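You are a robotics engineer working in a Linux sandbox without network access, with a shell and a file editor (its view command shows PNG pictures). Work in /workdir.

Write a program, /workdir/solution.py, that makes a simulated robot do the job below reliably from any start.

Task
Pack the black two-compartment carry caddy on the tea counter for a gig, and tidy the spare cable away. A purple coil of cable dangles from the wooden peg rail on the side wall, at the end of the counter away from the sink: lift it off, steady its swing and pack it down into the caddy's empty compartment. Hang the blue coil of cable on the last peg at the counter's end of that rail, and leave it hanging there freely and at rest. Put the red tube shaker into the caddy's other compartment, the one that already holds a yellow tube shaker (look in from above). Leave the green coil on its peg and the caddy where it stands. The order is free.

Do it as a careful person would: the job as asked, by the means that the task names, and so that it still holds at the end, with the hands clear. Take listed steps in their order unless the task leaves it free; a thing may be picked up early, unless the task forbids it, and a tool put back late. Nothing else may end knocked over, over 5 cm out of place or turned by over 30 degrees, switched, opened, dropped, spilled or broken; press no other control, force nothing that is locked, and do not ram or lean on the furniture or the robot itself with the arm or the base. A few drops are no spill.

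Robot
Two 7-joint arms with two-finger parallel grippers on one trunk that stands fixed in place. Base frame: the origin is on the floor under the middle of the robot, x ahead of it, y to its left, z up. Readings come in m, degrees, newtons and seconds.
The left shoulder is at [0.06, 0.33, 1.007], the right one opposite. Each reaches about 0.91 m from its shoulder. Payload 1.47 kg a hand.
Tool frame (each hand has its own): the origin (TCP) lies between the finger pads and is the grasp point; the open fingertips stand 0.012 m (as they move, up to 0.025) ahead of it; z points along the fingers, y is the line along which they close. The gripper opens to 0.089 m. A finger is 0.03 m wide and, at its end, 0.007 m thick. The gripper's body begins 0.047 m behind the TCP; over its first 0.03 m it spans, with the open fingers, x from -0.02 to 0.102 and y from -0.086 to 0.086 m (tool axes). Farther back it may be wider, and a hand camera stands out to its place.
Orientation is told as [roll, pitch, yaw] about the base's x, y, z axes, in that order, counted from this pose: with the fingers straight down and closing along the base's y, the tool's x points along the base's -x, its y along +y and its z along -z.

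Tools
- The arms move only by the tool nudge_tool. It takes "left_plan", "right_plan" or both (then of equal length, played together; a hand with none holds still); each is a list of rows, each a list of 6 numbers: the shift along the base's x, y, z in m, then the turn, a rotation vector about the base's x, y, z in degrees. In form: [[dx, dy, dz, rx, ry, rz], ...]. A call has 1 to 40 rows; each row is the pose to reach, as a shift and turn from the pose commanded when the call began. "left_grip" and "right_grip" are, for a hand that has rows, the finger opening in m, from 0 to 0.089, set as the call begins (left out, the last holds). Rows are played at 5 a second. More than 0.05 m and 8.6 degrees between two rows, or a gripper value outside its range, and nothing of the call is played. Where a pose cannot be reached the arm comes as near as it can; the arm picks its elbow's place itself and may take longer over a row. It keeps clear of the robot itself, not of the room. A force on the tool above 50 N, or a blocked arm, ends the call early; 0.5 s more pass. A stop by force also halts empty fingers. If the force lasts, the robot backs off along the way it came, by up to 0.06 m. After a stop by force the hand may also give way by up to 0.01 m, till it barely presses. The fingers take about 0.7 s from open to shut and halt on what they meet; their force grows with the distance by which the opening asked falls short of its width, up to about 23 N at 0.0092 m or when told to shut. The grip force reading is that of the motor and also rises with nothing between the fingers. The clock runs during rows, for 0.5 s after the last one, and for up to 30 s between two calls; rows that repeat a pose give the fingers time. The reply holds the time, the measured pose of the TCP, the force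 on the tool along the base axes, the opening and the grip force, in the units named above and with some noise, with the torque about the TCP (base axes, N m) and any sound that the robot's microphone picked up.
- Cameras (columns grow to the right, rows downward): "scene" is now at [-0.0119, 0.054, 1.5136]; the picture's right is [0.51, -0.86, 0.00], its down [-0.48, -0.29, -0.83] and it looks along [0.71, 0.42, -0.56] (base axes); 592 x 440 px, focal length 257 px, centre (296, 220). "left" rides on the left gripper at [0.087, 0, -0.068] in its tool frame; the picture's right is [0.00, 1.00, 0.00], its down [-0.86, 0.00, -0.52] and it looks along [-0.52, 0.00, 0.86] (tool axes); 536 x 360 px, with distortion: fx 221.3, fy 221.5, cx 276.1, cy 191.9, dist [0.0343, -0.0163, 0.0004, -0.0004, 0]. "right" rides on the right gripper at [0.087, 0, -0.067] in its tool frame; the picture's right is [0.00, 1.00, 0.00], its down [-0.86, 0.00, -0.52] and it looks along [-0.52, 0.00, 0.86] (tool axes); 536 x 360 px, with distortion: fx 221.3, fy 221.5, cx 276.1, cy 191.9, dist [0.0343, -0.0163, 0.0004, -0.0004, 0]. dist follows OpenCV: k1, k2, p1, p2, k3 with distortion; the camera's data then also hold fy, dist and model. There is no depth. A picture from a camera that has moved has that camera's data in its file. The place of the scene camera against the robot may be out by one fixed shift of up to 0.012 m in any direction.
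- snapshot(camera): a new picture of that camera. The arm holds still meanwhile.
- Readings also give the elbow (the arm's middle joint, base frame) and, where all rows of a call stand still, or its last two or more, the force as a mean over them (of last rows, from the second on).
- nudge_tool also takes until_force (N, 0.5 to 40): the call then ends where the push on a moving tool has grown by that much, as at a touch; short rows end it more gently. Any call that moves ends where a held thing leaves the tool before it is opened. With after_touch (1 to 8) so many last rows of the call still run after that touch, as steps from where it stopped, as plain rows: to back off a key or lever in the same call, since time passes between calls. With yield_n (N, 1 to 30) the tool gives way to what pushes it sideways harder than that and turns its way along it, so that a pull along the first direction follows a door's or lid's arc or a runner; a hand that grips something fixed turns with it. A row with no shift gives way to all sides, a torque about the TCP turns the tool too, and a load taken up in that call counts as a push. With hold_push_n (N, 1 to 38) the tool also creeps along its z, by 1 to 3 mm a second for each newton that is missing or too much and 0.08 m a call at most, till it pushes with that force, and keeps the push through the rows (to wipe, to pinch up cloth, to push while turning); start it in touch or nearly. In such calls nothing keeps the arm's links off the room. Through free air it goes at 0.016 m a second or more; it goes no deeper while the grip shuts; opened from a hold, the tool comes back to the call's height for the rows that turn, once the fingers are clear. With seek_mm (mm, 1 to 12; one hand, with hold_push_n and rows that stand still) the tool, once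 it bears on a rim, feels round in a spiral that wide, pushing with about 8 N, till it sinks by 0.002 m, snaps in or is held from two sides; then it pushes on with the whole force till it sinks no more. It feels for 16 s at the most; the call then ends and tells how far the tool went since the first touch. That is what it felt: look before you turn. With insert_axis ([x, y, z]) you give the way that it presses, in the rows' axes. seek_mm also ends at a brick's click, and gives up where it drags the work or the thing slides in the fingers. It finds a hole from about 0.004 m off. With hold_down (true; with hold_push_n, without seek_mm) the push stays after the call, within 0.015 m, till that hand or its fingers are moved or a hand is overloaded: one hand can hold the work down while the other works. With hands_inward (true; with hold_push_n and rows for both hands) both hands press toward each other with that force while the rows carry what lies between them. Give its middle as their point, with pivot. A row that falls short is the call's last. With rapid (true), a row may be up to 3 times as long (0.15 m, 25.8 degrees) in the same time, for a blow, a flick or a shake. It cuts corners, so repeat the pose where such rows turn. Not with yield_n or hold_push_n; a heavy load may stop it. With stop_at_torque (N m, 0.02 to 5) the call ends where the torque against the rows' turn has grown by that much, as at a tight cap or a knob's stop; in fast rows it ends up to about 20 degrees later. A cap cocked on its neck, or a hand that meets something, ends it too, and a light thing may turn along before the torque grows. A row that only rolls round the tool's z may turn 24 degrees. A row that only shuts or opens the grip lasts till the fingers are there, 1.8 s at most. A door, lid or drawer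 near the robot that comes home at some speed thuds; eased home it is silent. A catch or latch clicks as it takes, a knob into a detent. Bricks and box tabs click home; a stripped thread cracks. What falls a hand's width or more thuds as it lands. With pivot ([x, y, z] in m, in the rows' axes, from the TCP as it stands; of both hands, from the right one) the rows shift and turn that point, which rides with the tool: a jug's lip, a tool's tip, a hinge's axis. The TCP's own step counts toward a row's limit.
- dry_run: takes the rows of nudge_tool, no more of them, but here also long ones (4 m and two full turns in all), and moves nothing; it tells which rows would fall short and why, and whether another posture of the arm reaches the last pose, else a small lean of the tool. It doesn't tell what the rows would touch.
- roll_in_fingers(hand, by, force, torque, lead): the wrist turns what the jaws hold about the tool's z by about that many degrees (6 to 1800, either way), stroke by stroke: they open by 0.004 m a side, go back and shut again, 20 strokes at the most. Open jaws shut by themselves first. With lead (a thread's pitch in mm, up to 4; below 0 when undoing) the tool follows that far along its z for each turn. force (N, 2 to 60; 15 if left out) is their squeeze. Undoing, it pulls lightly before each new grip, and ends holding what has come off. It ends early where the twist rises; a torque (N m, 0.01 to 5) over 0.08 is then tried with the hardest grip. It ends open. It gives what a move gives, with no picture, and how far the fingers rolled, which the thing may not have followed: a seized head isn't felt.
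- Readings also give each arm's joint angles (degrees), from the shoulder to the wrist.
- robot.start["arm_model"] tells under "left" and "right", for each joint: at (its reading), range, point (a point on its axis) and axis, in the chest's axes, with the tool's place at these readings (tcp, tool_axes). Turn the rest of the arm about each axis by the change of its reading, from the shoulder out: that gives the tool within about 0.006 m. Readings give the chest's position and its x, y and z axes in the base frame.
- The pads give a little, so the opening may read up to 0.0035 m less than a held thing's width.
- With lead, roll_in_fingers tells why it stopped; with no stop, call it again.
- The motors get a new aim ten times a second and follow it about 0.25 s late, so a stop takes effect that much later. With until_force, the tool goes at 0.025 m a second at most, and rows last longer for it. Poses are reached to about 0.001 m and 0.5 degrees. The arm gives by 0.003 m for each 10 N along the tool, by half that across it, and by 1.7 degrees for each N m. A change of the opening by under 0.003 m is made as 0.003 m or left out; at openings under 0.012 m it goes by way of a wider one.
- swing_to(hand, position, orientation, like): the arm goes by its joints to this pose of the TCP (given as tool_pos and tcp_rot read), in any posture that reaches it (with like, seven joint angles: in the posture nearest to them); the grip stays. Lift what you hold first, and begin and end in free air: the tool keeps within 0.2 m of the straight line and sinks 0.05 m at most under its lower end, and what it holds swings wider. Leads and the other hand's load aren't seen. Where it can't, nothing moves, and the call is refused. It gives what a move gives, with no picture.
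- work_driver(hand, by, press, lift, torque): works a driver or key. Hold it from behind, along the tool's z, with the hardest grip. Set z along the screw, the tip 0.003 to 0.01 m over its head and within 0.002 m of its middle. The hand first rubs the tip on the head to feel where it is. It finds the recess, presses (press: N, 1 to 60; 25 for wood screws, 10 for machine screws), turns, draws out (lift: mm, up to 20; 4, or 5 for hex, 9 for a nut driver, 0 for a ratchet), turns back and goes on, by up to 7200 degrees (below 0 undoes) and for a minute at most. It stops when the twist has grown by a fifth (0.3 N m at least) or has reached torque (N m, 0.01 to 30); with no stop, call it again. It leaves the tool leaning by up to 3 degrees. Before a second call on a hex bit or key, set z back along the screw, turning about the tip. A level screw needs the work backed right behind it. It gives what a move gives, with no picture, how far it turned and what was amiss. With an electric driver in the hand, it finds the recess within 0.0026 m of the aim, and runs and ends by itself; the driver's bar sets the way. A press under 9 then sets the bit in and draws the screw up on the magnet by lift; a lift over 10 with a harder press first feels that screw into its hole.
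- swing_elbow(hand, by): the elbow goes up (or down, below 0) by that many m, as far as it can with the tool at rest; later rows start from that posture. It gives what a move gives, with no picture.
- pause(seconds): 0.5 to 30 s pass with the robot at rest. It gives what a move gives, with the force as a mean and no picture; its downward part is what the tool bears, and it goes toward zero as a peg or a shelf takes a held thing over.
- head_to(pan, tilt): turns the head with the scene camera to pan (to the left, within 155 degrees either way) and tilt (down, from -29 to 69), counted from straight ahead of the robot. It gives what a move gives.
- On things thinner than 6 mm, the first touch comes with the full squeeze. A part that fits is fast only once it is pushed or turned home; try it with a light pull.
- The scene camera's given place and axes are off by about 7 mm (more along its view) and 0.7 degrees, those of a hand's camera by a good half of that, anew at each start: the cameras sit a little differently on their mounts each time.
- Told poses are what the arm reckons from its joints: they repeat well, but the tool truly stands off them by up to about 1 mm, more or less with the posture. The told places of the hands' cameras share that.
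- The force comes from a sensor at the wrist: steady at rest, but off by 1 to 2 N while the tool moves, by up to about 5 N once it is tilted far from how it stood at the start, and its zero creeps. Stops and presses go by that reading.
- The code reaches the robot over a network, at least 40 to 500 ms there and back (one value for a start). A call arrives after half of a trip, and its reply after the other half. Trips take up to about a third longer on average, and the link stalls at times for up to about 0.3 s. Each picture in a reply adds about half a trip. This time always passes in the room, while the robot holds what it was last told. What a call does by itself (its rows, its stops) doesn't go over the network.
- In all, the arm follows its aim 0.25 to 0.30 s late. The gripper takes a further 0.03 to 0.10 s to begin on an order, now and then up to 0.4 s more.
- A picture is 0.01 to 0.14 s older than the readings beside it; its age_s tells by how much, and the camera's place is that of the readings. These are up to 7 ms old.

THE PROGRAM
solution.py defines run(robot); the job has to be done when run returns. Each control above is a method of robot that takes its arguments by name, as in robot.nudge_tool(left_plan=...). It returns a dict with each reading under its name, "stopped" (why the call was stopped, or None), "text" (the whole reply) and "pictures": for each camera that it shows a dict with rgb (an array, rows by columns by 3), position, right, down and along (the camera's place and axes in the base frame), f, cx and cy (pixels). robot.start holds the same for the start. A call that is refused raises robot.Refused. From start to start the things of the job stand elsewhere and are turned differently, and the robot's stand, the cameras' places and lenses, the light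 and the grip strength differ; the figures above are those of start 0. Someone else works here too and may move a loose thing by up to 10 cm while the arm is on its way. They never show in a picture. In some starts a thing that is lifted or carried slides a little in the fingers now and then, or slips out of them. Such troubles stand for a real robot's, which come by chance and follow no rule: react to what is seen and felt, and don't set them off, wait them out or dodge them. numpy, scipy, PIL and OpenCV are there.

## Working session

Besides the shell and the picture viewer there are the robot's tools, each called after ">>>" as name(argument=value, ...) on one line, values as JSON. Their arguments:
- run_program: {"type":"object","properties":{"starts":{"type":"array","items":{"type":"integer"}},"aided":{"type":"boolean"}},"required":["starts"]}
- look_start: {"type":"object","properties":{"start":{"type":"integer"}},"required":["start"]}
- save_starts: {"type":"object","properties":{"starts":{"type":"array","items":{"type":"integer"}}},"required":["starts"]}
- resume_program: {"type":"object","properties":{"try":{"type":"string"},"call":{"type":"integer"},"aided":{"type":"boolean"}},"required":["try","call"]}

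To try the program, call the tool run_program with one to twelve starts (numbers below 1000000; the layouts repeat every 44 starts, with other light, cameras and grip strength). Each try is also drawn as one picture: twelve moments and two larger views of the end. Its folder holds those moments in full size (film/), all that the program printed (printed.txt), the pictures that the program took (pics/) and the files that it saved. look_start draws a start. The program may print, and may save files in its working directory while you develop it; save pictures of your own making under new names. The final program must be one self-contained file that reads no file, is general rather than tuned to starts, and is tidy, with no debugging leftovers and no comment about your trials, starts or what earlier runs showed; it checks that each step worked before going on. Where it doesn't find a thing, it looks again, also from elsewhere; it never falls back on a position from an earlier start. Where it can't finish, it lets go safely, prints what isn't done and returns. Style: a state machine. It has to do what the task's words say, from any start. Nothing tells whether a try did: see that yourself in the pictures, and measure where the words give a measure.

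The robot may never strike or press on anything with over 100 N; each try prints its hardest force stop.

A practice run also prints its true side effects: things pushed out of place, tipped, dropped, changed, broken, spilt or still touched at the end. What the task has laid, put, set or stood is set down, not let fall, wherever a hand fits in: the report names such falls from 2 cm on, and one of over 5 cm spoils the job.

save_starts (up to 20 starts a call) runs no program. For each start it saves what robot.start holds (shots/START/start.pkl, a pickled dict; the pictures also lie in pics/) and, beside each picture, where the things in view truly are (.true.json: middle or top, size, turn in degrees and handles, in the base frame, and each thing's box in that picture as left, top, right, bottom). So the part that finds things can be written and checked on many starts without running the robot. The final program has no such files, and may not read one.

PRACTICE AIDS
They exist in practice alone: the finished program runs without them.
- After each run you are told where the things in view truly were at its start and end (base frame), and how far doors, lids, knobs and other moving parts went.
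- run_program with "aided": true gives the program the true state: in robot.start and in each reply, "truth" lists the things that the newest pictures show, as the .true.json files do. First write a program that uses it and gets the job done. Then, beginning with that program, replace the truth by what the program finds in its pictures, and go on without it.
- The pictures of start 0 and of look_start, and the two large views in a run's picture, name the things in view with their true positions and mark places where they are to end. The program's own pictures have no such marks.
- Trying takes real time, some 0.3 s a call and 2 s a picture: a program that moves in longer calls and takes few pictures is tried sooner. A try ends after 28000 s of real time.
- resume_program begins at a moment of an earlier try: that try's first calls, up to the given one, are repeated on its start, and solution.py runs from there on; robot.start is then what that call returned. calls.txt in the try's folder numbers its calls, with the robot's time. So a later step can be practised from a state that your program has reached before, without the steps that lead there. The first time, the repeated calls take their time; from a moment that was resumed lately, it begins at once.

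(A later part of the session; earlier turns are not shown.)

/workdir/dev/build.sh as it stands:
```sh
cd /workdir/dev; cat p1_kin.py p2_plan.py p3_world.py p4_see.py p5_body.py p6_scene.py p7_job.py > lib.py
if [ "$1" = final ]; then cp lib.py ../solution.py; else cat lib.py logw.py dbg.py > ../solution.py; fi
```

```bash
cd /workdir/dev; cat p7_job.py; cat logw.py dbg.py dl.py
```

```text
# ------------------------------------------------------- the state machine

GOALS = {"purple": "the purple coil isn't packed in the caddy's empty compartment",
         "blue": "the blue coil doesn't hang on the last peg",
         "red": "the red shaker isn't in the yellow shaker's compartment"}
WIDTHS = {"purple": (0.012, 0.042), "blue": (0.012, 0.042), "red": (0.036, 0.056)}
MOST_TRIES, MOST_TROUBLES = 10, 25

# Outlooks in the room's frame: the point to look at, the direction to look from, and the distance.
OVER_THE_END = ([0.32, -0.14, 0.95], [-0.45, -0.1, 1], 0.4)
BEFORE_THE_RAIL = ([0, 0.04, HUNG_HEIGHT], [-0.1, -1, 0.2], 0.33)
FURTHER_OUTLOOKS = [([0.35, -0.6, 0.95], [-0.4, -0.4, 1], 0.42), ([0.35, -0.2, 0.95], [-0.8, 0.3, 1], 0.36)]


class Job:
    """Each state is a method that does one step, checks it, and gives the next state."""

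    def __init__(self, robot):
        self.body = Body(robot)
        self.scene = None
        self.views = [self.body.view(camera, picture) for camera, picture in robot.start["pictures"].items()]
        self.hand = None            # the hand at work
        self.name = None            # the thing at work
        self.grasp = None           # the tool's pose in that thing's frame
        self.holding = False
        self.aside = None           # the hand for which the thing is set down within easy reach; None: it goes to its goal
        self.way_in = self.way_out = None
        self.tries = dict.fromkeys(GOALS, 0)
        self.troubles = 0
        self.inspected = False

    def run(self):
        state = self.orient
        while state:
            try:
                state = state()
            except Stuck as trouble:
                print(f"{state.__name__} ({self.name}): {trouble}")
                self.troubles += 1
                state = self.recover if self.troubles < MOST_TROUBLES else self.finish

    # ---- helpers

    def work_zone(self):
        return Obstacles([box(self.scene.room, [-0.15, -0.7, 0.85], [0.55, SIDE_WALL, 1.55])])

    def in_the_way(self, hand):
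        balls = self.body.balls(hand, 0, 0)
        return self.work_zone().gap(balls[None, :, :3], balls[:, 3])[0] < 0

    def obstacles(self, hand, without=None, counter=True, parked=False):
        """What this hand has to keep clear of; with parked, as it will be once the other arm is out of the way."""
        other = HANDS[hand == "left"]
        balls = () if parked and self.in_the_way(other) else self.body.balls(other, 0.02, 0.02)
        return self.scene.obstacles(Obstacles(trunk(self.body.chest), balls), without, counter)

    def planner(self, hand, without=None, counter=True):
        return Planner(self.body.arms[hand], self.obstacles(hand, without, counter, True), hand_balls(COIL_OPENING))

    def employ(self, hand):
        """Makes this hand the one at work, and parks the other if it is in the way."""
        other, self.hand = HANDS[hand == "left"], hand
        if self.in_the_way(other):
            obstacles = self.obstacles(other)
            try:
                self.body.travel(other, parkings(Planner(self.body.arms[other], obstacles, ()), self.work_zone()), obstacles)
            except Stuck as trouble:
                print(f"parking the {other} arm: {trouble}")

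    def look_from(self, target, towards, distance):
        """Views of a place in the room from a hand's camera, if one can get there, and from the head."""
        room, offers = self.scene.room, []
        across = np.cross(towards, X if abs(towards[2]) > 0.7 else Z)
        for hand in HANDS:
            planner = self.planner(hand)
            choices = vantages(planner, self.body.cameras[hand], apply(room, target), room[:3, :3] @ towards,
                               room[:3, :3] @ across, distance)
            offers.append((planner.price(choices) + np.linalg.norm(planner.arm.shoulder - apply(room, [0.2, -0.2, 1.1]))
                           + 0.5 * (self.hand not in (None, hand)), hand, choices))
        price, hand, choices = min(offers, key=lambda offer: offer[0])
        views = []
        if np.isfinite(price):
            self.employ(hand)
            self.body.travel(hand, choices, self.obstacles(hand))
            if self.body.opening(hand) < MAX_OPENING - 0.01:
                self.body.grip(hand, MAX_OPENING)
            views.append(self.body.view(hand))
        self.body.face(apply(room, [0.2, -0.25, 1.1]))
        return views + [self.body.view("scene")]

    def over_the_caddy(self):
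        middle = [0.25, -0.45, 0.97]
        if self.scene.caddy is not None:
            middle = apply(np.linalg.inv(self.scene.room) @ self.scene.caddy, 0.06 * Z)
        return middle, [-0.15, 0, 1], 0.42

    def grasps(self):
        """The grasps that may be tried on the thing at work, the better ones first, and what each costs."""
        if self.name in COILS:
            lead = 0.009 if abs(self.scene.things[self.name][2, 2]) > 0.9 else 0.02
            grasps = [(coil_grasp(tilt, flip, lead), 0.003 * abs(tilt)) for tilt in range(-45, 46, 15) for flip in (1, -1)]
            edge_on = [ramp(-(grasp @ self.body.cameras["left"])[2, 3], 0.06, 0.01) for grasp, _ in grasps]
            grasps = [(grasp, cost + 0.5 * share) for (grasp, cost), share in zip(grasps, edge_on)]
        else:
            grasps = [(shaker_grasp(tilt, flip, depth), 0.004 * tilt + cost) for tilt in (0, 10, 20, 30, 45, 60, 75, 88)
                      for flip in (1, -1)[:1 + bool(tilt)] for depth, cost in ((0.018, 0), (0.005, 0.4))]
        return sorted(grasps, key=lambda offer: offer[1])

    def takings(self, hand, grasp):
        thing = self.scene.things[self.name]
        if self.scene.hangs(self.name):
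            return unhooking(self.planner(hand, self.name), self.scene.room, thing, grasp)
        return lifting(self.planner(hand, self.name, False), self.name, thing, grasp)

    def landings(self, hand, grasp, aside):
        scene, planner = self.scene, self.planner(hand, self.name, not aside)
        if aside:
            origin = (self.body.tool(hand) if self.holding else scene.things[self.name])[:3, 3]
            places, costs = scene.free_places(self.name, planner.obstacles, origin, self.body.arms[aside].shoulder)
            if len(places) or self.name == "red" or scene.hangs("purple") or scene.hangs("blue"):
                return setting(planner, self.name, places, costs, grasp)
            return hanging(planner, scene.room, grasp)
        if self.name == "blue":
            return hanging(planner, scene.room, grasp)
        if self.name == "purple":
            return packing(planner, scene.caddy, grasp)
        return stowing(planner, *scene.shaker_places(), grasp)

    def best_offer(self, *jobs):
        """The cost, the hand and the grasp with which all the jobs (hand and grasp to choices) are best done."""
        best = np.inf, None, None
        for hand in sorted(HANDS, key=lambda hand: hand != self.hand):
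            planner = self.planner(hand, self.name)
            for grasp, cost in self.grasps():
                cost += 0.5 * (hand != self.hand)
                for job in jobs:
                    cost += planner.price(job(hand, grasp)) if cost + 0.15 < best[0] else np.inf
                if cost < best[0]:
                    best = cost, hand, grasp
        return best

    def has_hold(self):
        return within(self.body.opening(self.hand), WIDTHS[self.name])

    def move(self, target, step=0.02, force=8):
        """A short move near things that must not meet any."""
        stopped = self.body.move(self.hand, target, step, until_force=force)
        if stopped:
            raise Stuck(stopped)

    def measure_grasp(self):
        """Looks how the thing lies in the fingers; tells whether that differs from what was thought."""
        views = self.scene.prepare([self.body.view(self.hand)])
        tool = self.body.tool(self.hand)
        expected = tool @ np.linalg.inv(self.grasp)
        if self.name in COILS:
            found = trace_coil(views[0], self.name, expected)
        else:
            sighting = refine(views, self.scene.shapes["red"], expected, (0.006, 0, 0.006, 0, 6, 0), about=tool)
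            found = sighting.pose if sighting.fit > 0.2 else None
        if found is None:
            print("   in hand: not seen")
            return False
        shift, spin = difference(expected, found)
        print("   in hand", np.round(1000 * shift @ tool[:3, :3]), np.round(spin @ tool[:3, :3]))
        changed = np.linalg.norm(shift) > 0.01 or np.linalg.norm(spin) > 8
        if changed:
            self.grasp = np.linalg.inv(found) @ tool
        return changed

    # ---- states

    def orient(self):
        """Finds the room from where the robot stands, turning the head if the first pictures don't do."""
        room, share = find_room(self.views)
        for pan in (0, 45, -45, 90, -90):
            if share > 0.5:
                break
            self.body.call("head_to", pan=pan, tilt=30)
            self.views.append(self.body.view("scene"))
            room, share = find_room(self.views)
        if share < 0.4:
            print("the counter and the peg rail weren't found")
            return self.finish
        self.scene = Scene(room)
        return self.survey

    def survey(self):
        """Looks over the counter and into the caddy from above, and from further places while something is missing."""
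        scene = self.scene
        views = self.look_from(*OVER_THE_END)
        scene.room = find_room(self.views + views, scene.room)[0]
        scene.find_caddy(scene.prepare(self.views + views))
        outlook = self.over_the_caddy()
        scene.caddy = scene.yellow = None
        views += self.look_from(*outlook)
        for towards in ([-0.3, 0.6, 1], [-0.3, -0.6, 1], [-0.7, 0, 1], None):
            scene.room = find_room(self.views + views, scene.room)[0]
            scene.find_fixtures(views)
            if scene.yellow is not None or towards is None:
                break
            views += self.look_from(self.over_the_caddy()[0], towards, 0.4)
        scene.update(views, GOALS)
        self.views += views
        return self.choose

    def search(self):
        """Looks for the thing at work from several places."""
        outlooks = [OVER_THE_END, self.over_the_caddy(), *FURTHER_OUTLOOKS]
        if self.name in COILS:
            outlooks.insert(0 if self.name == "purple" else 2, BEFORE_THE_RAIL)
        views = []
        for outlook in outlooks:
            views += self.look_from(*outlook)
            self.scene.update(views, [self.name])
            if self.scene.things[self.name] is not None:
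                return self.choose
        print(f"the {self.name} thing wasn't found")
        self.tries[self.name] = MOST_TRIES
        return self.choose

    def choose(self):
        """Takes up the next part of the job that is open and can be done."""
        scene = self.scene
        for name in GOALS:
            blocked = scene.hangs("purple") if name == "blue" else scene.yellow is None
            if not scene.is_done(name) and not blocked and self.tries[name] < MOST_TRIES:
                self.name, self.inspected = name, False
                return self.search if scene.things[name] is None else self.plan
        self.name = None
        return self.finish if self.inspected else self.inspect

    def plan(self):
        """Chooses a hand and a grasp; a thing that can't well go straight to its goal is first brought nearer."""
        self.tries[self.name] += 1
        to_goal = partial(self.landings, aside=None)
        (cost, hand, grasp), self.aside = self.best_offer(self.takings, to_goal), None
        print("   plan", self.name, hand, round(cost, 2))
        if cost > 2:
            least, placer, _ = self.best_offer(to_goal)
            if least + 1 < cost:
                detour = self.best_offer(self.takings, partial(self.landings, aside=placer))
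                print("   detour", round(least, 2), round(detour[0], 2), detour[1], placer)
                if least + min(detour[0], 1 + 0.3 * detour[0]) + 0.3 * self.tries[self.name] + 0.7 < cost:
                    (cost, hand, grasp), self.aside = detour, placer
        if hand is None:
            print(f"no arm reaches the {self.name} thing with a grasp that is of use")
            self.tries[self.name] += MOST_TRIES // 2 - 1
            if self.tries[self.name] < MOST_TRIES:
                self.scene.things[self.name] = None
            return self.choose
        self.employ(hand)
        self.grasp = grasp
        return self.approach

    def approach(self):
        """Goes in front of the thing and looks again, until it is seen where the way leads."""
        body, hand, scene = self.body, self.hand, self.scene
        body.grip(hand, COIL_OPENING if self.name in COILS else SHAKER_OPENING)
        for _ in range(4):
            before = scene.things[self.name]
            self.way_in, self.way_out = body.travel(hand, self.takings(hand, self.grasp), self.obstacles(hand))
            view = body.view(hand)
            if scene.hangs(self.name):
                scene.room = find_room(self.views + [view] * 2, scene.room)[0]
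            scene.update([view], GOALS)
            after = scene.things[self.name]
            if after is None or not alike(before, after):
                print("   approach: moved", after is not None and np.round(1000 * (after - before)[:3, 3]))
                return self.choose
            shift = after[:3, 3] - before[:3, 3]
            print("   approach", np.round(1000 * shift))
            if np.linalg.norm(shift) < 0.004:
                self.way_in, self.way_out = moved(self.way_in, shift), moved(self.way_out, shift)
                return self.take
        raise Stuck("the thing isn't seen twice in the same place")

    def take(self):
        """Brings the fingers round the thing, shuts them and lifts it clear."""
        body, hand, thing = self.body, self.hand, self.scene.things[self.name]
        try:
            for target in self.way_in[1:]:
                self.move(target, 0.012, 4)
            there = Sighting(self.scene.prepare([body.view(hand)]), self.scene.shapes[self.name], thing)
            print("   there", round(there.fit, 2), round(there.shown, 2))
            if there.fit < -0.3:
                raise Stuck("the thing isn't seen between the fingers")
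            body.grip(hand, 0)
            print("   width", body.opening(hand))
            if not self.has_hold():
                raise Stuck(f"the fingers shut to {body.opening(hand):.3f} m")
        except Stuck:
            body.grip(hand, COIL_OPENING if self.name in COILS else SHAKER_OPENING)
            for target in self.way_in[-2::-1]:
                body.move(hand, target, 0.015)
            raise
        self.holding, self.scene.things[self.name] = True, None
        for target in self.way_out:
            self.move(target, 0.012, 15)
        return self.steady

    def steady(self):
        """Holds still until the load is quiet, and checks that it is in the fingers."""
        for _ in range(5):
            before = self.body.force(self.hand)
            self.body.call("pause", seconds=1.0)
            if np.linalg.norm(self.body.force(self.hand) - before) < 0.6:
                break
        if not self.has_hold():
            raise Stuck("the fingers are empty after the lift")
        self.measure_grasp()
        return self.carry

    def carry(self):
        """Takes the thing above its place, and looks again how it lies in the fingers."""
        for _ in range(4):
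            load = thing_balls(self.name, np.linalg.inv(self.grasp))
            self.way_in, self.way_out = self.body.travel(self.hand, self.landings(self.hand, self.grasp, self.aside),
                                                         self.obstacles(self.hand, self.name), load)
            if not self.has_hold():
                raise Stuck("the fingers are empty after the carry")
            if not self.measure_grasp():
                break
        return self.lower

    def lower(self):
        """Brings the thing down until its place bears it, or as far as the hand fits in."""
        body, hand, seat = self.body, self.hand, self.way_in[-1]
        short = 0
        if self.name == "red" and not self.aside:
            short = (seat @ np.linalg.inv(self.grasp))[2, 3] - (COUNTER_TOP + CADDY_FLOOR + SHAKER_HALF)
        lowest, passed = seat[2, 3] - (0.025 if short < 0.007 else 0), [self.way_in[0]]
        try:
            for target in self.way_in[1:-1]:
                stopped = body.move(hand, target, 0.015, until_force=4)
                if np.linalg.norm(difference(body.tool(hand), target)[0]) > 0.012:
                    raise Stuck(stopped or "the arm falls short of the place")
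                passed.append(target)
            last = np.inf
            for _ in range(3):
                here = body.tool(hand)
                touched = body.move(hand, shifted(here, (lowest - here[2, 3]) * Z), 0.005, until_force=3)
                above = body.tool(hand)[2, 3] - seat[2, 3]
                print("   lower", bool(touched), round(above, 4), round(short, 3), body.force(hand))
                if not self.has_hold():
                    raise Stuck("the fingers are empty on the way down")
                if not touched and short < 0.007:
                    raise Stuck("nothing bears the thing where its place was seen")
                if above < 0.008 or (above < 0.03 and above + short < 0.045 and last - above < 0.003):
                    return self.release
                last = above
            raise Stuck(f"the thing is stopped {above:.3f} m above its place")
        except Stuck:
            for target in passed[::-1]:
                body.move(hand, target, 0.015)
            raise

    def release(self):
        """Lets go, draws back, and looks where the thing has come to rest."""
        body, hand, scene = self.body, self.hand, self.scene
        scene.things[self.name] = body.tool(hand) @ np.linalg.inv(self.grasp)
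        offset = body.tool(hand)[:3, 3] - self.way_in[-1, :3, 3]
        body.grip(hand, max(COIL_RELEASE, body.opening(hand) + 0.016) if self.name in COILS else SHAKER_RELEASE)
        self.holding = False
        for target in self.way_out:
            self.move(shifted(target, offset), 0.012)
            offset = 0.5 * offset
        for _ in range(5):
            before = scene.things[self.name]
            body.call("pause", seconds=1.3)
            scene.update([body.view(hand)], [self.name])
            after = scene.things[self.name]
            print("   rest", after is not None and np.round(1000 * (after - before)[:3, 3]), scene.is_done(self.name))
            if after is None or np.linalg.norm((after - before)[:3, 3]) < 0.003:
                break
        return self.choose

    def recover(self):
        """After trouble: goes on with what is still held, else looks afresh where things are."""
        if self.scene is None or self.hand is None:
            return self.orient if self.scene is None else self.survey
        if self.holding and self.has_hold():
            self.tries[self.name] += 1
            self.aside = self.hand if self.tries[self.name] % 3 == 0 else self.aside
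            return self.steady
        self.holding = False
        if self.scene.caddy is None:
            return self.survey
        self.body.call("pause", seconds=2.0)
        self.scene.update([self.body.view(self.hand), self.body.view("scene")], GOALS)
        return self.choose

    def inspect(self):
        """Looks at the result from above the caddy, which also takes the hand clear of everything."""
        self.inspected = True
        self.scene.update(self.look_from(*self.over_the_caddy()), GOALS)
        return self.choose

    def finish(self):
        """Tells what isn't done."""
        missing = [text for name, text in GOALS.items() if self.scene is None or not self.scene.is_done(name)]
        print("not done: " + "; ".join(missing) if missing else "done")


def run(robot):
    Job(robot).run()


class Logger:
    def __init__(s, robot):
        s.r = robot; s.start = robot.start; s.Refused = robot.Refused; s.log = []
    def __getattr__(s, n):
        def f(**k):
            r = getattr(s.r, n)(**k); s.log.append((n, k, r)); return r
        return f
    def save(s):
        import pickle; pickle.dump((s.start, s.log), open('log.pkl', 'wb'))


_run = run
def run(robot):
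    import time, traceback, builtins, copy, pickle
    global print
    trace = open('trace.txt', 'w')
    def print(*a):
        s = ' '.join(str(x) for x in a); trace.write(s + '\n'); trace.flush()
        if not s.startswith((' ', '[')): shown.append(s[:110])
    shown = []
    robot = Logger(robot); job = Job(robot); states = []
    def wrap_state(n):
        f = getattr(job, n)
        def g():
            states.append((n, len(robot.log), job.name, job.hand, job.grasp, job.scene and {k: copy.copy(getattr(job.scene, k)) for k in ('room','caddy','machine','kettle','yellow','things')}, (job.way_in, job.way_out), job.aside))
            print('[%s t=%.0f call %d]' % (n, job.body.readings['t'], len(robot.log))); return f()
        g.__name__ = n; setattr(job, n, g)
    for n in STATES: wrap_state(n)
    try: job.run()
    except Exception: print('  ' + traceback.format_exc()); print('CRASH')
    builtins.print(' | '.join(shown[:3] + ['..%d..' % len(shown)] * (len(shown) > 4) + shown[3:][-1:]))
    pickle.dump((robot.start, robot.log, states), open('log.pkl', 'wb'))
STATES = [n for n in ('orient','survey','search','choose','plan','approach','take','steady','carry','lower','release','recover','inspect','give_up','finish','drag') if hasattr(Job, n)]
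from lib import *
import lib,pickle,json,sys,time
from viz import room as true_room_
from mont import montage
ALL=[x for x in range(44) if x!=41]
def true_room(s):
    R,o=true_room_(s); return pose(o,R)
def robot_balls(st,r):
    chest=pose(st['chest position'],np.array(st['chest axes']).T); B=[]
    for h in('left','right'):
        a=Arm(h,st['arm_model'][h],chest); L=a.links(r[h+'_joint angles']); hb=hand_balls(r[h+'_opening'])
        T=pose(r[h+'_tool_pos'],Rotation.from_euler('xyz',r[h+'_tcp_rot'],degrees=True).as_matrix()@TOOL_DOWN)
        B+=[np.c_[arm_centres(a,L)[0],ARM_BALLS[:,4]+0.012],np.c_[carried(T[None],hb)[0],hb[:,3]+0.004]]
    return np.concatenate(B)
def start_views(s,cams=('scene','left','right')):
    st=pickle.load(open(f'/workdir/shots/{s}/start.pkl','rb')); B=robot_balls(st,st)
    V=[View(c,st['pictures'][c],white_balance(st['pictures'][c]['rgb']),B) for c in cams]
    for v,c in zip(V,cams): v.rgb=st['pictures'][c]['rgb']
    return V
def err(T,E):
    d=np.linalg.inv(T)@E; return np.r_[d[:3,3]*1000,np.degrees(np.arctan2(d[1,0],d[0,0]))]
def mismatch(v,room):
    W,H=v.size; u,w=np.meshgrid(np.arange(W,dtype=float),np.arange(H,dtype=float)); rays=v.rays(u,w).reshape(-1,3)
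    a,b=room_surfaces(v.position,rays.T,stand_in(room)[None]); lab=(a+2*b).reshape(H,W)
    im=cv2.undistort(v.rgb,v.lens,np.array([0.0343,-0.0163,0,0,0])*(v.trust==1))[...,::-1].copy(); im=(255*(im/255)**0.7).astype(np.uint8)
    wood,teal=v.maps['wood']*v.free,v.maps['teal']*v.free
    im[((lab==1)&(wood<-0.3))|((lab==2)&(teal<-0.3))]=(255,0,255); im[((lab!=1)&(wood>0.3))|((lab!=2)&(teal>0.3))]=(0,255,0)
    im[v.free<0.5]//=3
    return im
def run_views(folder):
    st,log=pickle.load(open(folder+'/log.pkl','rb'))[:2]; last=st; out=[]
    for n,k,r in log:
        if 'left_tool_pos' in r: last=r
        if n=='snapshot':
            c=k['camera']; v=View(c,r['pictures'][c],white_balance(st['pictures'][c]['rgb']),robot_balls(st,last)); v.rgb=r['pictures'][c]['rgb']; v.truth=r.get('truth'); v.cam=c; v.read=last; out.append(v)
    return out
def truths(folder,s):
    st,log=pickle.load(open(folder+'/log.pkl','rb'))[:2]; R=true_room(s); D={}
    L=list(st.get('truth',[]))
    for n,k,r in log: L+=r.get('truth',[])
    for t in L:
        c=t.get('centre'); n=t['name']
        if n=='carry caddy': D.setdefault('caddy',pose(np.array(c)*[1,1,0]+0.91*Z,turn(Z,t['yaw']-90)))
        if n=='coffee machine pod lever': D.setdefault('machine',pose(np.array(c)*[1,1,0]+0.91*Z+0.093*R[:3,0],R[:3,:3]))
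        if n=='kettle switch': D.setdefault('kettle',pose(np.array(c)*[1,1,0]+0.91*Z+R[:3,:3]@[0.098,0.052,0],R[:3,:3]))
        if n=='tube shaker': D.setdefault('red' if c[2]==0.97 else 'yellow',pose(c))
        if n=='coiled cable' and t['tilt']<10: D.setdefault('blue',pose(c))
    D['purple']=R@pose([0,0.041,1.297],frame(Y,Z))
    return D
class Replay:
    class Refused(Exception): pass
def job_at(folder,call,state=None):
    """A Job as it stood at the last state entry with that call number."""
    st,log,states=pickle.load(open(folder+'/log.pkl','rb'))
    s=[s for s in states if s[1]==call and state in (None,s[0])][-1]
    r=Replay(); r.start=st; J=Job(r)
    for n,k,rep in log[:call]:
        if 'left_tool_pos' in rep: J.body.readings=rep
    J.scene=Scene(s[5]['room']); J.scene.__dict__.update(s[5]); J.name,J.hand,J.grasp=s[2:5]
    if len(s)>7: (J.way_in,J.way_out),J.aside=s[6:8]
    return J,log
def view_at(folder,call):
    st,log=pickle.load(open(folder+'/log.pkl','rb'))[:2]; last=st
    for n,k,r in log[:call]:
        if 'left_tool_pos' in r: last=r
    c=k['camera']; v=View(c,r['pictures'][c],white_balance(st['pictures'][c]['rgb']),robot_balls(st,last)); v.rgb=r['pictures'][c]['rgb']; v.truth=r.get('truth'); v.cam=c; v.read=last
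    return v
def sheet(folder,calls,out='/tmp/m.png',cols=3,scale=0.75):
    st,log=pickle.load(open(folder+'/log.pkl','rb'))[:2]; ims=[]
    for c in calls:
        n,k,r=log[c-1]; im=cv2.resize(np.ascontiguousarray(r['pictures'][k['camera']]['rgb'][...,::-1]),(int(536*scale),int(360*scale)),interpolation=cv2.INTER_AREA)
        cv2.putText(im,str(c),(4,14),0,0.5,(0,255,255)); ims.append(im)
    ims+=[0*ims[0]]*(-len(ims)%cols); cv2.imwrite(out,np.vstack([np.hstack(ims[i:i+cols]) for i in range(0,len(ims),cols)]))
np.set_printoptions(precision=3,suppress=True,linewidth=170)
```

```bash
cd /workdir/dev; python3 lay.py 2>&1 | head -60; cat ../runs/013_start40/trace.txt | tail -70
```

```text
0 [-0.37 -0.5   0.  ] [ 21 -41] [ 30 -55] [ 51 -29] [53 -4] [37 -9] [ 21 -10]
1 [-0.47 -0.51 45.  ] [ 21 -42] [ 30 -55] [ 51 -30] [53 -4] [37 -7] [ 21 -11]
2 [-0.37 -0.46  0.  ] [ 21 -49] [ 30 -62] [ 51 -37] [ 53 -11] [ 36 -13] [ 21 -18]
3 [-0.47 -0.51 45.  ] [ 21 -51] [ 30 -65] [ 51 -40] [ 53 -14] [ 36 -25] [ 19 -21]
4 [-0.42 -0.46 45.  ] [ 24 -45] [ 33 -58] [ 54 -33] - [43  3] [22 -7]
5 [-0.42 -0.46  0.  ] [ 23 -53] [ 15 -39] [ 55 -32] [57 -7] [ 44 -21] [ 20 -19]
6 [-0.37 -0.46  0.  ] [ 21 -52] [ 30 -65] - - [38 -5] [ 21 -21]
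7 [-0.42 -0.46 45.  ] [ 21 -53] [ 30 -66] [ 51 -41] [ 53 -15] [ 37 -11] [ 22 -16]
8 [-0.42 -0.46  0.  ] - - - - [38 -3] [21 -9]
9 [-0.37 -0.81 45.  ] [ 21 -48] [ 30 -62] [ 51 -36] [ 53 -11] [ 39 -10] [ 22 -11]
10 [-0.47 -0.5   0.  ] [ 21 -47] [ 30 -60] [ 51 -35] - [ 38 -15] [ 21 -16]
11 [-0.37 -0.5   0.  ] - - - - [ 36 -21] [ 21 -22]
12 [-0.42 -0.46  0.  ] [ 21 -47] [ 30 -60] [ 51 -35] [53 -9] [ 41 -45] [25 -8]
13 [-0.42 -0.46 45.  ] [ 25 -45] [ 33 -58] [ 54 -33] - [ 41 -14] [24 -7]
14 [-0.42 -0.46  0.  ] - - - - [ 41 -17] [21 -9]
15 [-0.37 -0.46  0.  ] - - - - [ 35 -18] [19 -9]
16 [-0.42 -0.46 45.  ] [ 21 -43] [ 30 -56] [ 51 -31] - [ 37 -12] [ 20 -10]
17 [-0.42 -0.46  0.  ] [ 25 -52] [ 12 -61] [ 51 -29] [53 -4] [ 22 -29] [ 20 -12]
18 [-0.42 -0.46 45.  ] [ 24 -45] [ 33 -58] [ 54 -33] - [41 -9] [24 -7]
19 [-0.47 -0.51 45.  ] [ 21 -53] [ 30 -67] [ 51 -41] - [ 38 -17] [ 21 -19]
20 [-0.37 -0.81 45.  ] - [ 33 -58] - - [42  3] [22 -9]
21 [-0.42 -0.5   0.  ] - - - - [43 -1] [ 23 -11]
22 [-0.47 -0.46 45.  ] [ 26 -45] [ 34 -58] - - [45 -4] [21 -7]
23 [-0.47 -0.51 45.  ] [ 25 -45] [ 34 -58] - - [ 40 -17] [ 20 -10]
24 [-0.47 -0.51 45.  ] [ 25 -45] [ 33 -58] - - [ 43 -14] [ 22 -10]
25 [-0.47 -0.46  0.  ] - - - - [37 -6] [ 21 -16]
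26 [-0.42 -0.5   0.  ] - - - - [ 37 -11] [ 21 -17]
27 [-0.42 -0.46  0.  ] - - - - [ 39 -11] [19 -4]
28 [-0.42 -0.46 45.  ] [ 21 -52] [ 30 -65] [ 51 -40] [ 53 -14] [ 40 -28] [ 19 -20]
29 [-0.47 -0.46 45.  ] [ 21 -52] - [ 51 -40] - [ 38 -24] [ 19 -16]
30 [-0.37 -0.5   0.  ] - - - - [ 36 -20] [ 21 -16]
31 [-0.37 -0.4  90.  ] [ 21 -40] [ 30 -53] [ 51 -28] [53 -2] [39 -6] [22 -4]
32 [-0.37 -0.81 45.  ] [ 21 -50] [ 30 -64] - - [ 37 -11] [ 18 -15]
33 [-0.47 -0.46  0.  ] - - - - [37  0] [20 -8]
34 [-0.42 -0.46  0.  ] - - - - [ 38 -26] [ 21 -22]
35 [-0.37 -0.5   0.  ] - - - - [ 19 -27] [26 -8]
36 [-0.47 -0.51 45.  ] [ 21 -48] [ 30 -61] - - [ 37 -17] [21 -6]
37 [-0.47 -0.51 45.  ] [ 21 -41] [ 30 -54] - - [ 38 -15] [22 -4]
38 [-0.47 -0.46  0.  ] - - - - [ 39 -13] [21 -9]
39 [-0.42 -0.5  45.  ] [ 21 -39] [ 30 -53] [ 51 -27] - [38 -9] [21 -8]
40 [-0.47 -0.46  0.  ] [ 25 -44] [ 33 -58] [ 55 -32] [57 -7] [ 42 -19] [21 -5]
42 [-0.42 -0.46  0.  ] - - - - [ 42 -14] [24 -5]
43 [-0.42 -0.46 45.  ] [ 25 -45] [ 33 -58] [ 54 -33] - [41 -4] [21 -3]
[lower t=176 call 53]
   lower True -0.0068 0 [ 0.  -0.5 -2.4]
[release t=186 call 55]
   rest [-6.  1.  5.] True
   rest [ 0. -0.  0.] True
[choose t=198 call 61]
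[plan t=198 call 61]
   plan red None inf
   detour 4.85 0.58 left left
[approach t=198 call 61]
   approach [-1. -7.  0.]
   approach [-0.  0.  0.]
[take t=237 call 68]
   there 0.12 0.98
   width 0.0476
[steady t=257 call 74]
   in hand: not seen
[carry t=259 call 76]
   in hand [ 9. -0.  5.] [-0.  4.  0.]
[lower t=272 call 80]
   lower True 0.0173 0 [-0.2 -0.3  0.3]
   lower True 0.0173 0 [-0.4 -0.5  0.7]
[release t=279 call 83]
   rest [ 18.   8. -17.] False
   rest [-0.  0.  0.] False
[choose t=292 call 89]
[plan t=292 call 89]
   plan red left 4.85
[approach t=292 call 89]
   approach [-20.  -5.   0.]
   approach [-0.  0.  0.]
[take t=332 call 95]
   there 0.38 0.86
   width 0.0467
[steady t=349 call 101]
   in hand: not seen
[carry t=351 call 103]
carry (red): stopped in row 9 (left hand): the held thing left the tool; the commanded pose is now the measured one
[recover t=362 call 104]
[choose t=365 call 107]
[plan t=365 call 107]
   plan red None inf
   detour 4.85 1.23 left left
[approach t=365 call 107]
   approach [1. 0. 0.]
[take t=396 call 111]
   there 0.89 0.91
   width 0.048
[steady t=415 call 117]
   in hand [-1. -0. -1.] [0. 3. 0.]
[carry t=417 call 119]
carry (red): stopped in row 10 (left hand): the held thing left the tool; the commanded pose is now the measured one
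[recover t=424 call 120]
[choose t=427 call 123]
[plan t=427 call 123]
   plan red None inf
   detour 4.85 inf None left
no arm reaches the red thing with a grasp that is of use
[choose t=427 call 123]
[search t=427 call 123]
[choose t=450 call 129]
[plan t=450 call 129]
   plan red None inf
   detour 4.85 inf None left
no arm reaches the red thing with a grasp that is of use
[choose t=450 call 129]
[inspect t=450 call 129]
[choose t=469 call 134]
[finish t=469 call 134]
not done: the red shaker isn't in the yellow shaker's compartment
```

```bash
cd /workdir/dev; cat r6.py; python3 r6.py 013 2>&1 | head -80; ls ../runs/013_start40 ../runs/013_start40/film
```

```text
from dl import *
import glob
for f in sorted(sum([glob.glob('../runs/'+a+'*') for a in sys.argv[1:]],[])):
    st,log,states=pickle.load(open(f+'/log.pkl','rb')); last=st
    for j,s in enumerate(states):
        if s[0]=='take' and s[2]=='red':
            h=s[3]; g=s[4]; end=next((x[1] for x in states[j:] if x[0] in('release','choose','finish')),len(log))
            print(f[8:],'tilt %.0f d %.3f'%(np.degrees(np.arccos(-g[2,2])),0.06-g[2,3]),'ideal',np.round(1000*np.linalg.inv(g)[:3,3]))
            line=''
            for i in range(s[1],end):
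                n,k,r=log[i]
                if h+'_opening' in r:
                    last=r
                    if r[h+'_opening']<0.06: line+=' %.1f/%.0f'%(1000*r[h+'_opening'],r[h+'_grasp_force'])+('LOST' if 'left the tool' in (r['stopped'] or '') else '')
                elif 'truth' in r and k['camera']==h:
                    T=pose(last[h+'_tool_pos'],Rotation.from_euler('xyz',last[h+'_tcp_rot'],degrees=True).as_matrix()@TOOL_DOWN)
                    c=[(apply(np.linalg.inv(T),t['centre']),t['tilt']) for t in r['truth'] if t['name']=='tube shaker']
                    c=[x for x in c if np.linalg.norm(x[0])<0.09]
                    if c: line+=' %s%d'%(np.round(1000*c[0][0]).astype(int).tolist(),c[0][1])
            print('    ',line)
013_start0 tilt 20 d 0.018 ideal [14.  0. 39.]
      [18, 0, 38]0 48.0/23 48.0/22 48.0/23 48.0/23 [18, 0, 38]1 48.0/22 [18, 0, 38]1 48.0/23 48.0/23
013_start0 tilt 0 d 0.018 ideal [-0.  0. 42.]
      [2, -2, 42]0 48.0/22 48.0/23 48.0/23 48.0/23 [2, 0, 43]0 48.0/23 47.2/22 [2, 0, 42]18 47.2/22 [2, 0, 43]15 47.2/22 47.2/22 47.2/21 47.2/21
013_start1 tilt 45 d 0.018 ideal [-30.  -0.  30.]
      [-28, 0, 33]0 47.6/28 47.6/28 47.6/28 47.6/28 [-28, 0, 33]0 47.6/28 47.6/28 [-28, 1, 32]2 47.6/28 47.6/28 47.6/28
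013_start10 tilt 30 d 0.018 ideal [21.  0. 36.]
      [24, 1, 35]0 48.1/28 48.1/28 48.1/28 48.1/28 [23, -1, 35]0 48.1/28 48.1/28 48.1/28 [24, -2, 36]0 48.1/27 48.1/28
013_start10 tilt 20 d 0.005 ideal [19.  0. 52.]
      [21, 2, 51]0 48.1/28 48.1/28 48.1/28 48.1/27 [21, -1, 52]0 48.1/28 48.1/27 48.1/28 [20, -1, 52]0 48.1/28 48.1/27 [21, -1, 52]0 48.1/28 48.1/28
013_start10 tilt 20 d 0.005 ideal [19.  0. 52.]
      [22, 2, 51]0 48.1/28 48.1/28 48.1/27 48.1/28 [21, -1, 52]0 48.1/28 48.1/28 48.1/28 [21, -1, 52]18 48.1/28 48.1/27 48.1/28
013_start2 tilt 10 d 0.018 ideal [-7. -0. 41.]
      [-8, -2, 41]0 48.1/24 48.1/24 48.1/24 48.1/24 [-8, 1, 42]0 48.1/24 48.1/24 [-8, -1, 42]18 48.1/24 48.1/24 48.1/24
013_start3 tilt 45 d 0.018 ideal [30.  0. 30.]
      [27, -3, 33]0 47.3/20 47.3/20 19.2/3LOST 0.0/16
013_start3 tilt 45 d 0.018 ideal [30.  0. 30.]
      [30, -2, 30]0 46.8/20 46.8/20 46.8/19 46.8/20 [30, -1, 29]0 46.8/20 46.8/20 46.8/20 [34, 2, 32]18 46.8/20 [33, 1, 33]16 46.8/20 46.8/20 46.8/20
013_start40 tilt 60 d 0.018 ideal [36.  0. 21.]
      [36, 3, 20]0 47.6/28 46.7/28 46.7/28 46.7/28 [51, 1, 30]0 46.7/28 46.7/28 46.7/28 [51, 1, 30]0 46.7/27 46.7/27 46.7/27
013_start40 tilt 30 d 0.005 ideal [-27.  -0.  48.]
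      [-28, 2, 48]0 46.7/28 46.7/29 46.7/28 46.7/28 [-27, -1, 48]0 0.0/21LOST 0.0/22
013_start40 tilt 75 d 0.018 ideal [41.  0. 11.]
      [39, 2, 10]90 48.0/27 48.0/28 48.0/27 48.0/28 [39, 1, 13]90 0.0/21LOST 0.0/21
../runs/013_start40:
calls.txt
film
film.png
log.pkl
pics
printed.txt
solution.py
trace.txt

../runs/013_start40/film:
00_0s.png
01_22s.png
02_36s.png
03_71s.png
04_102s.png
05_133s.png
06_171s.png
07_217s.png
08_275s.png
09_349s.png
10_412s.png
11_470s.png
```

```bash
cd /workdir; sh dev/build.sh
```

```text
(no output)
```

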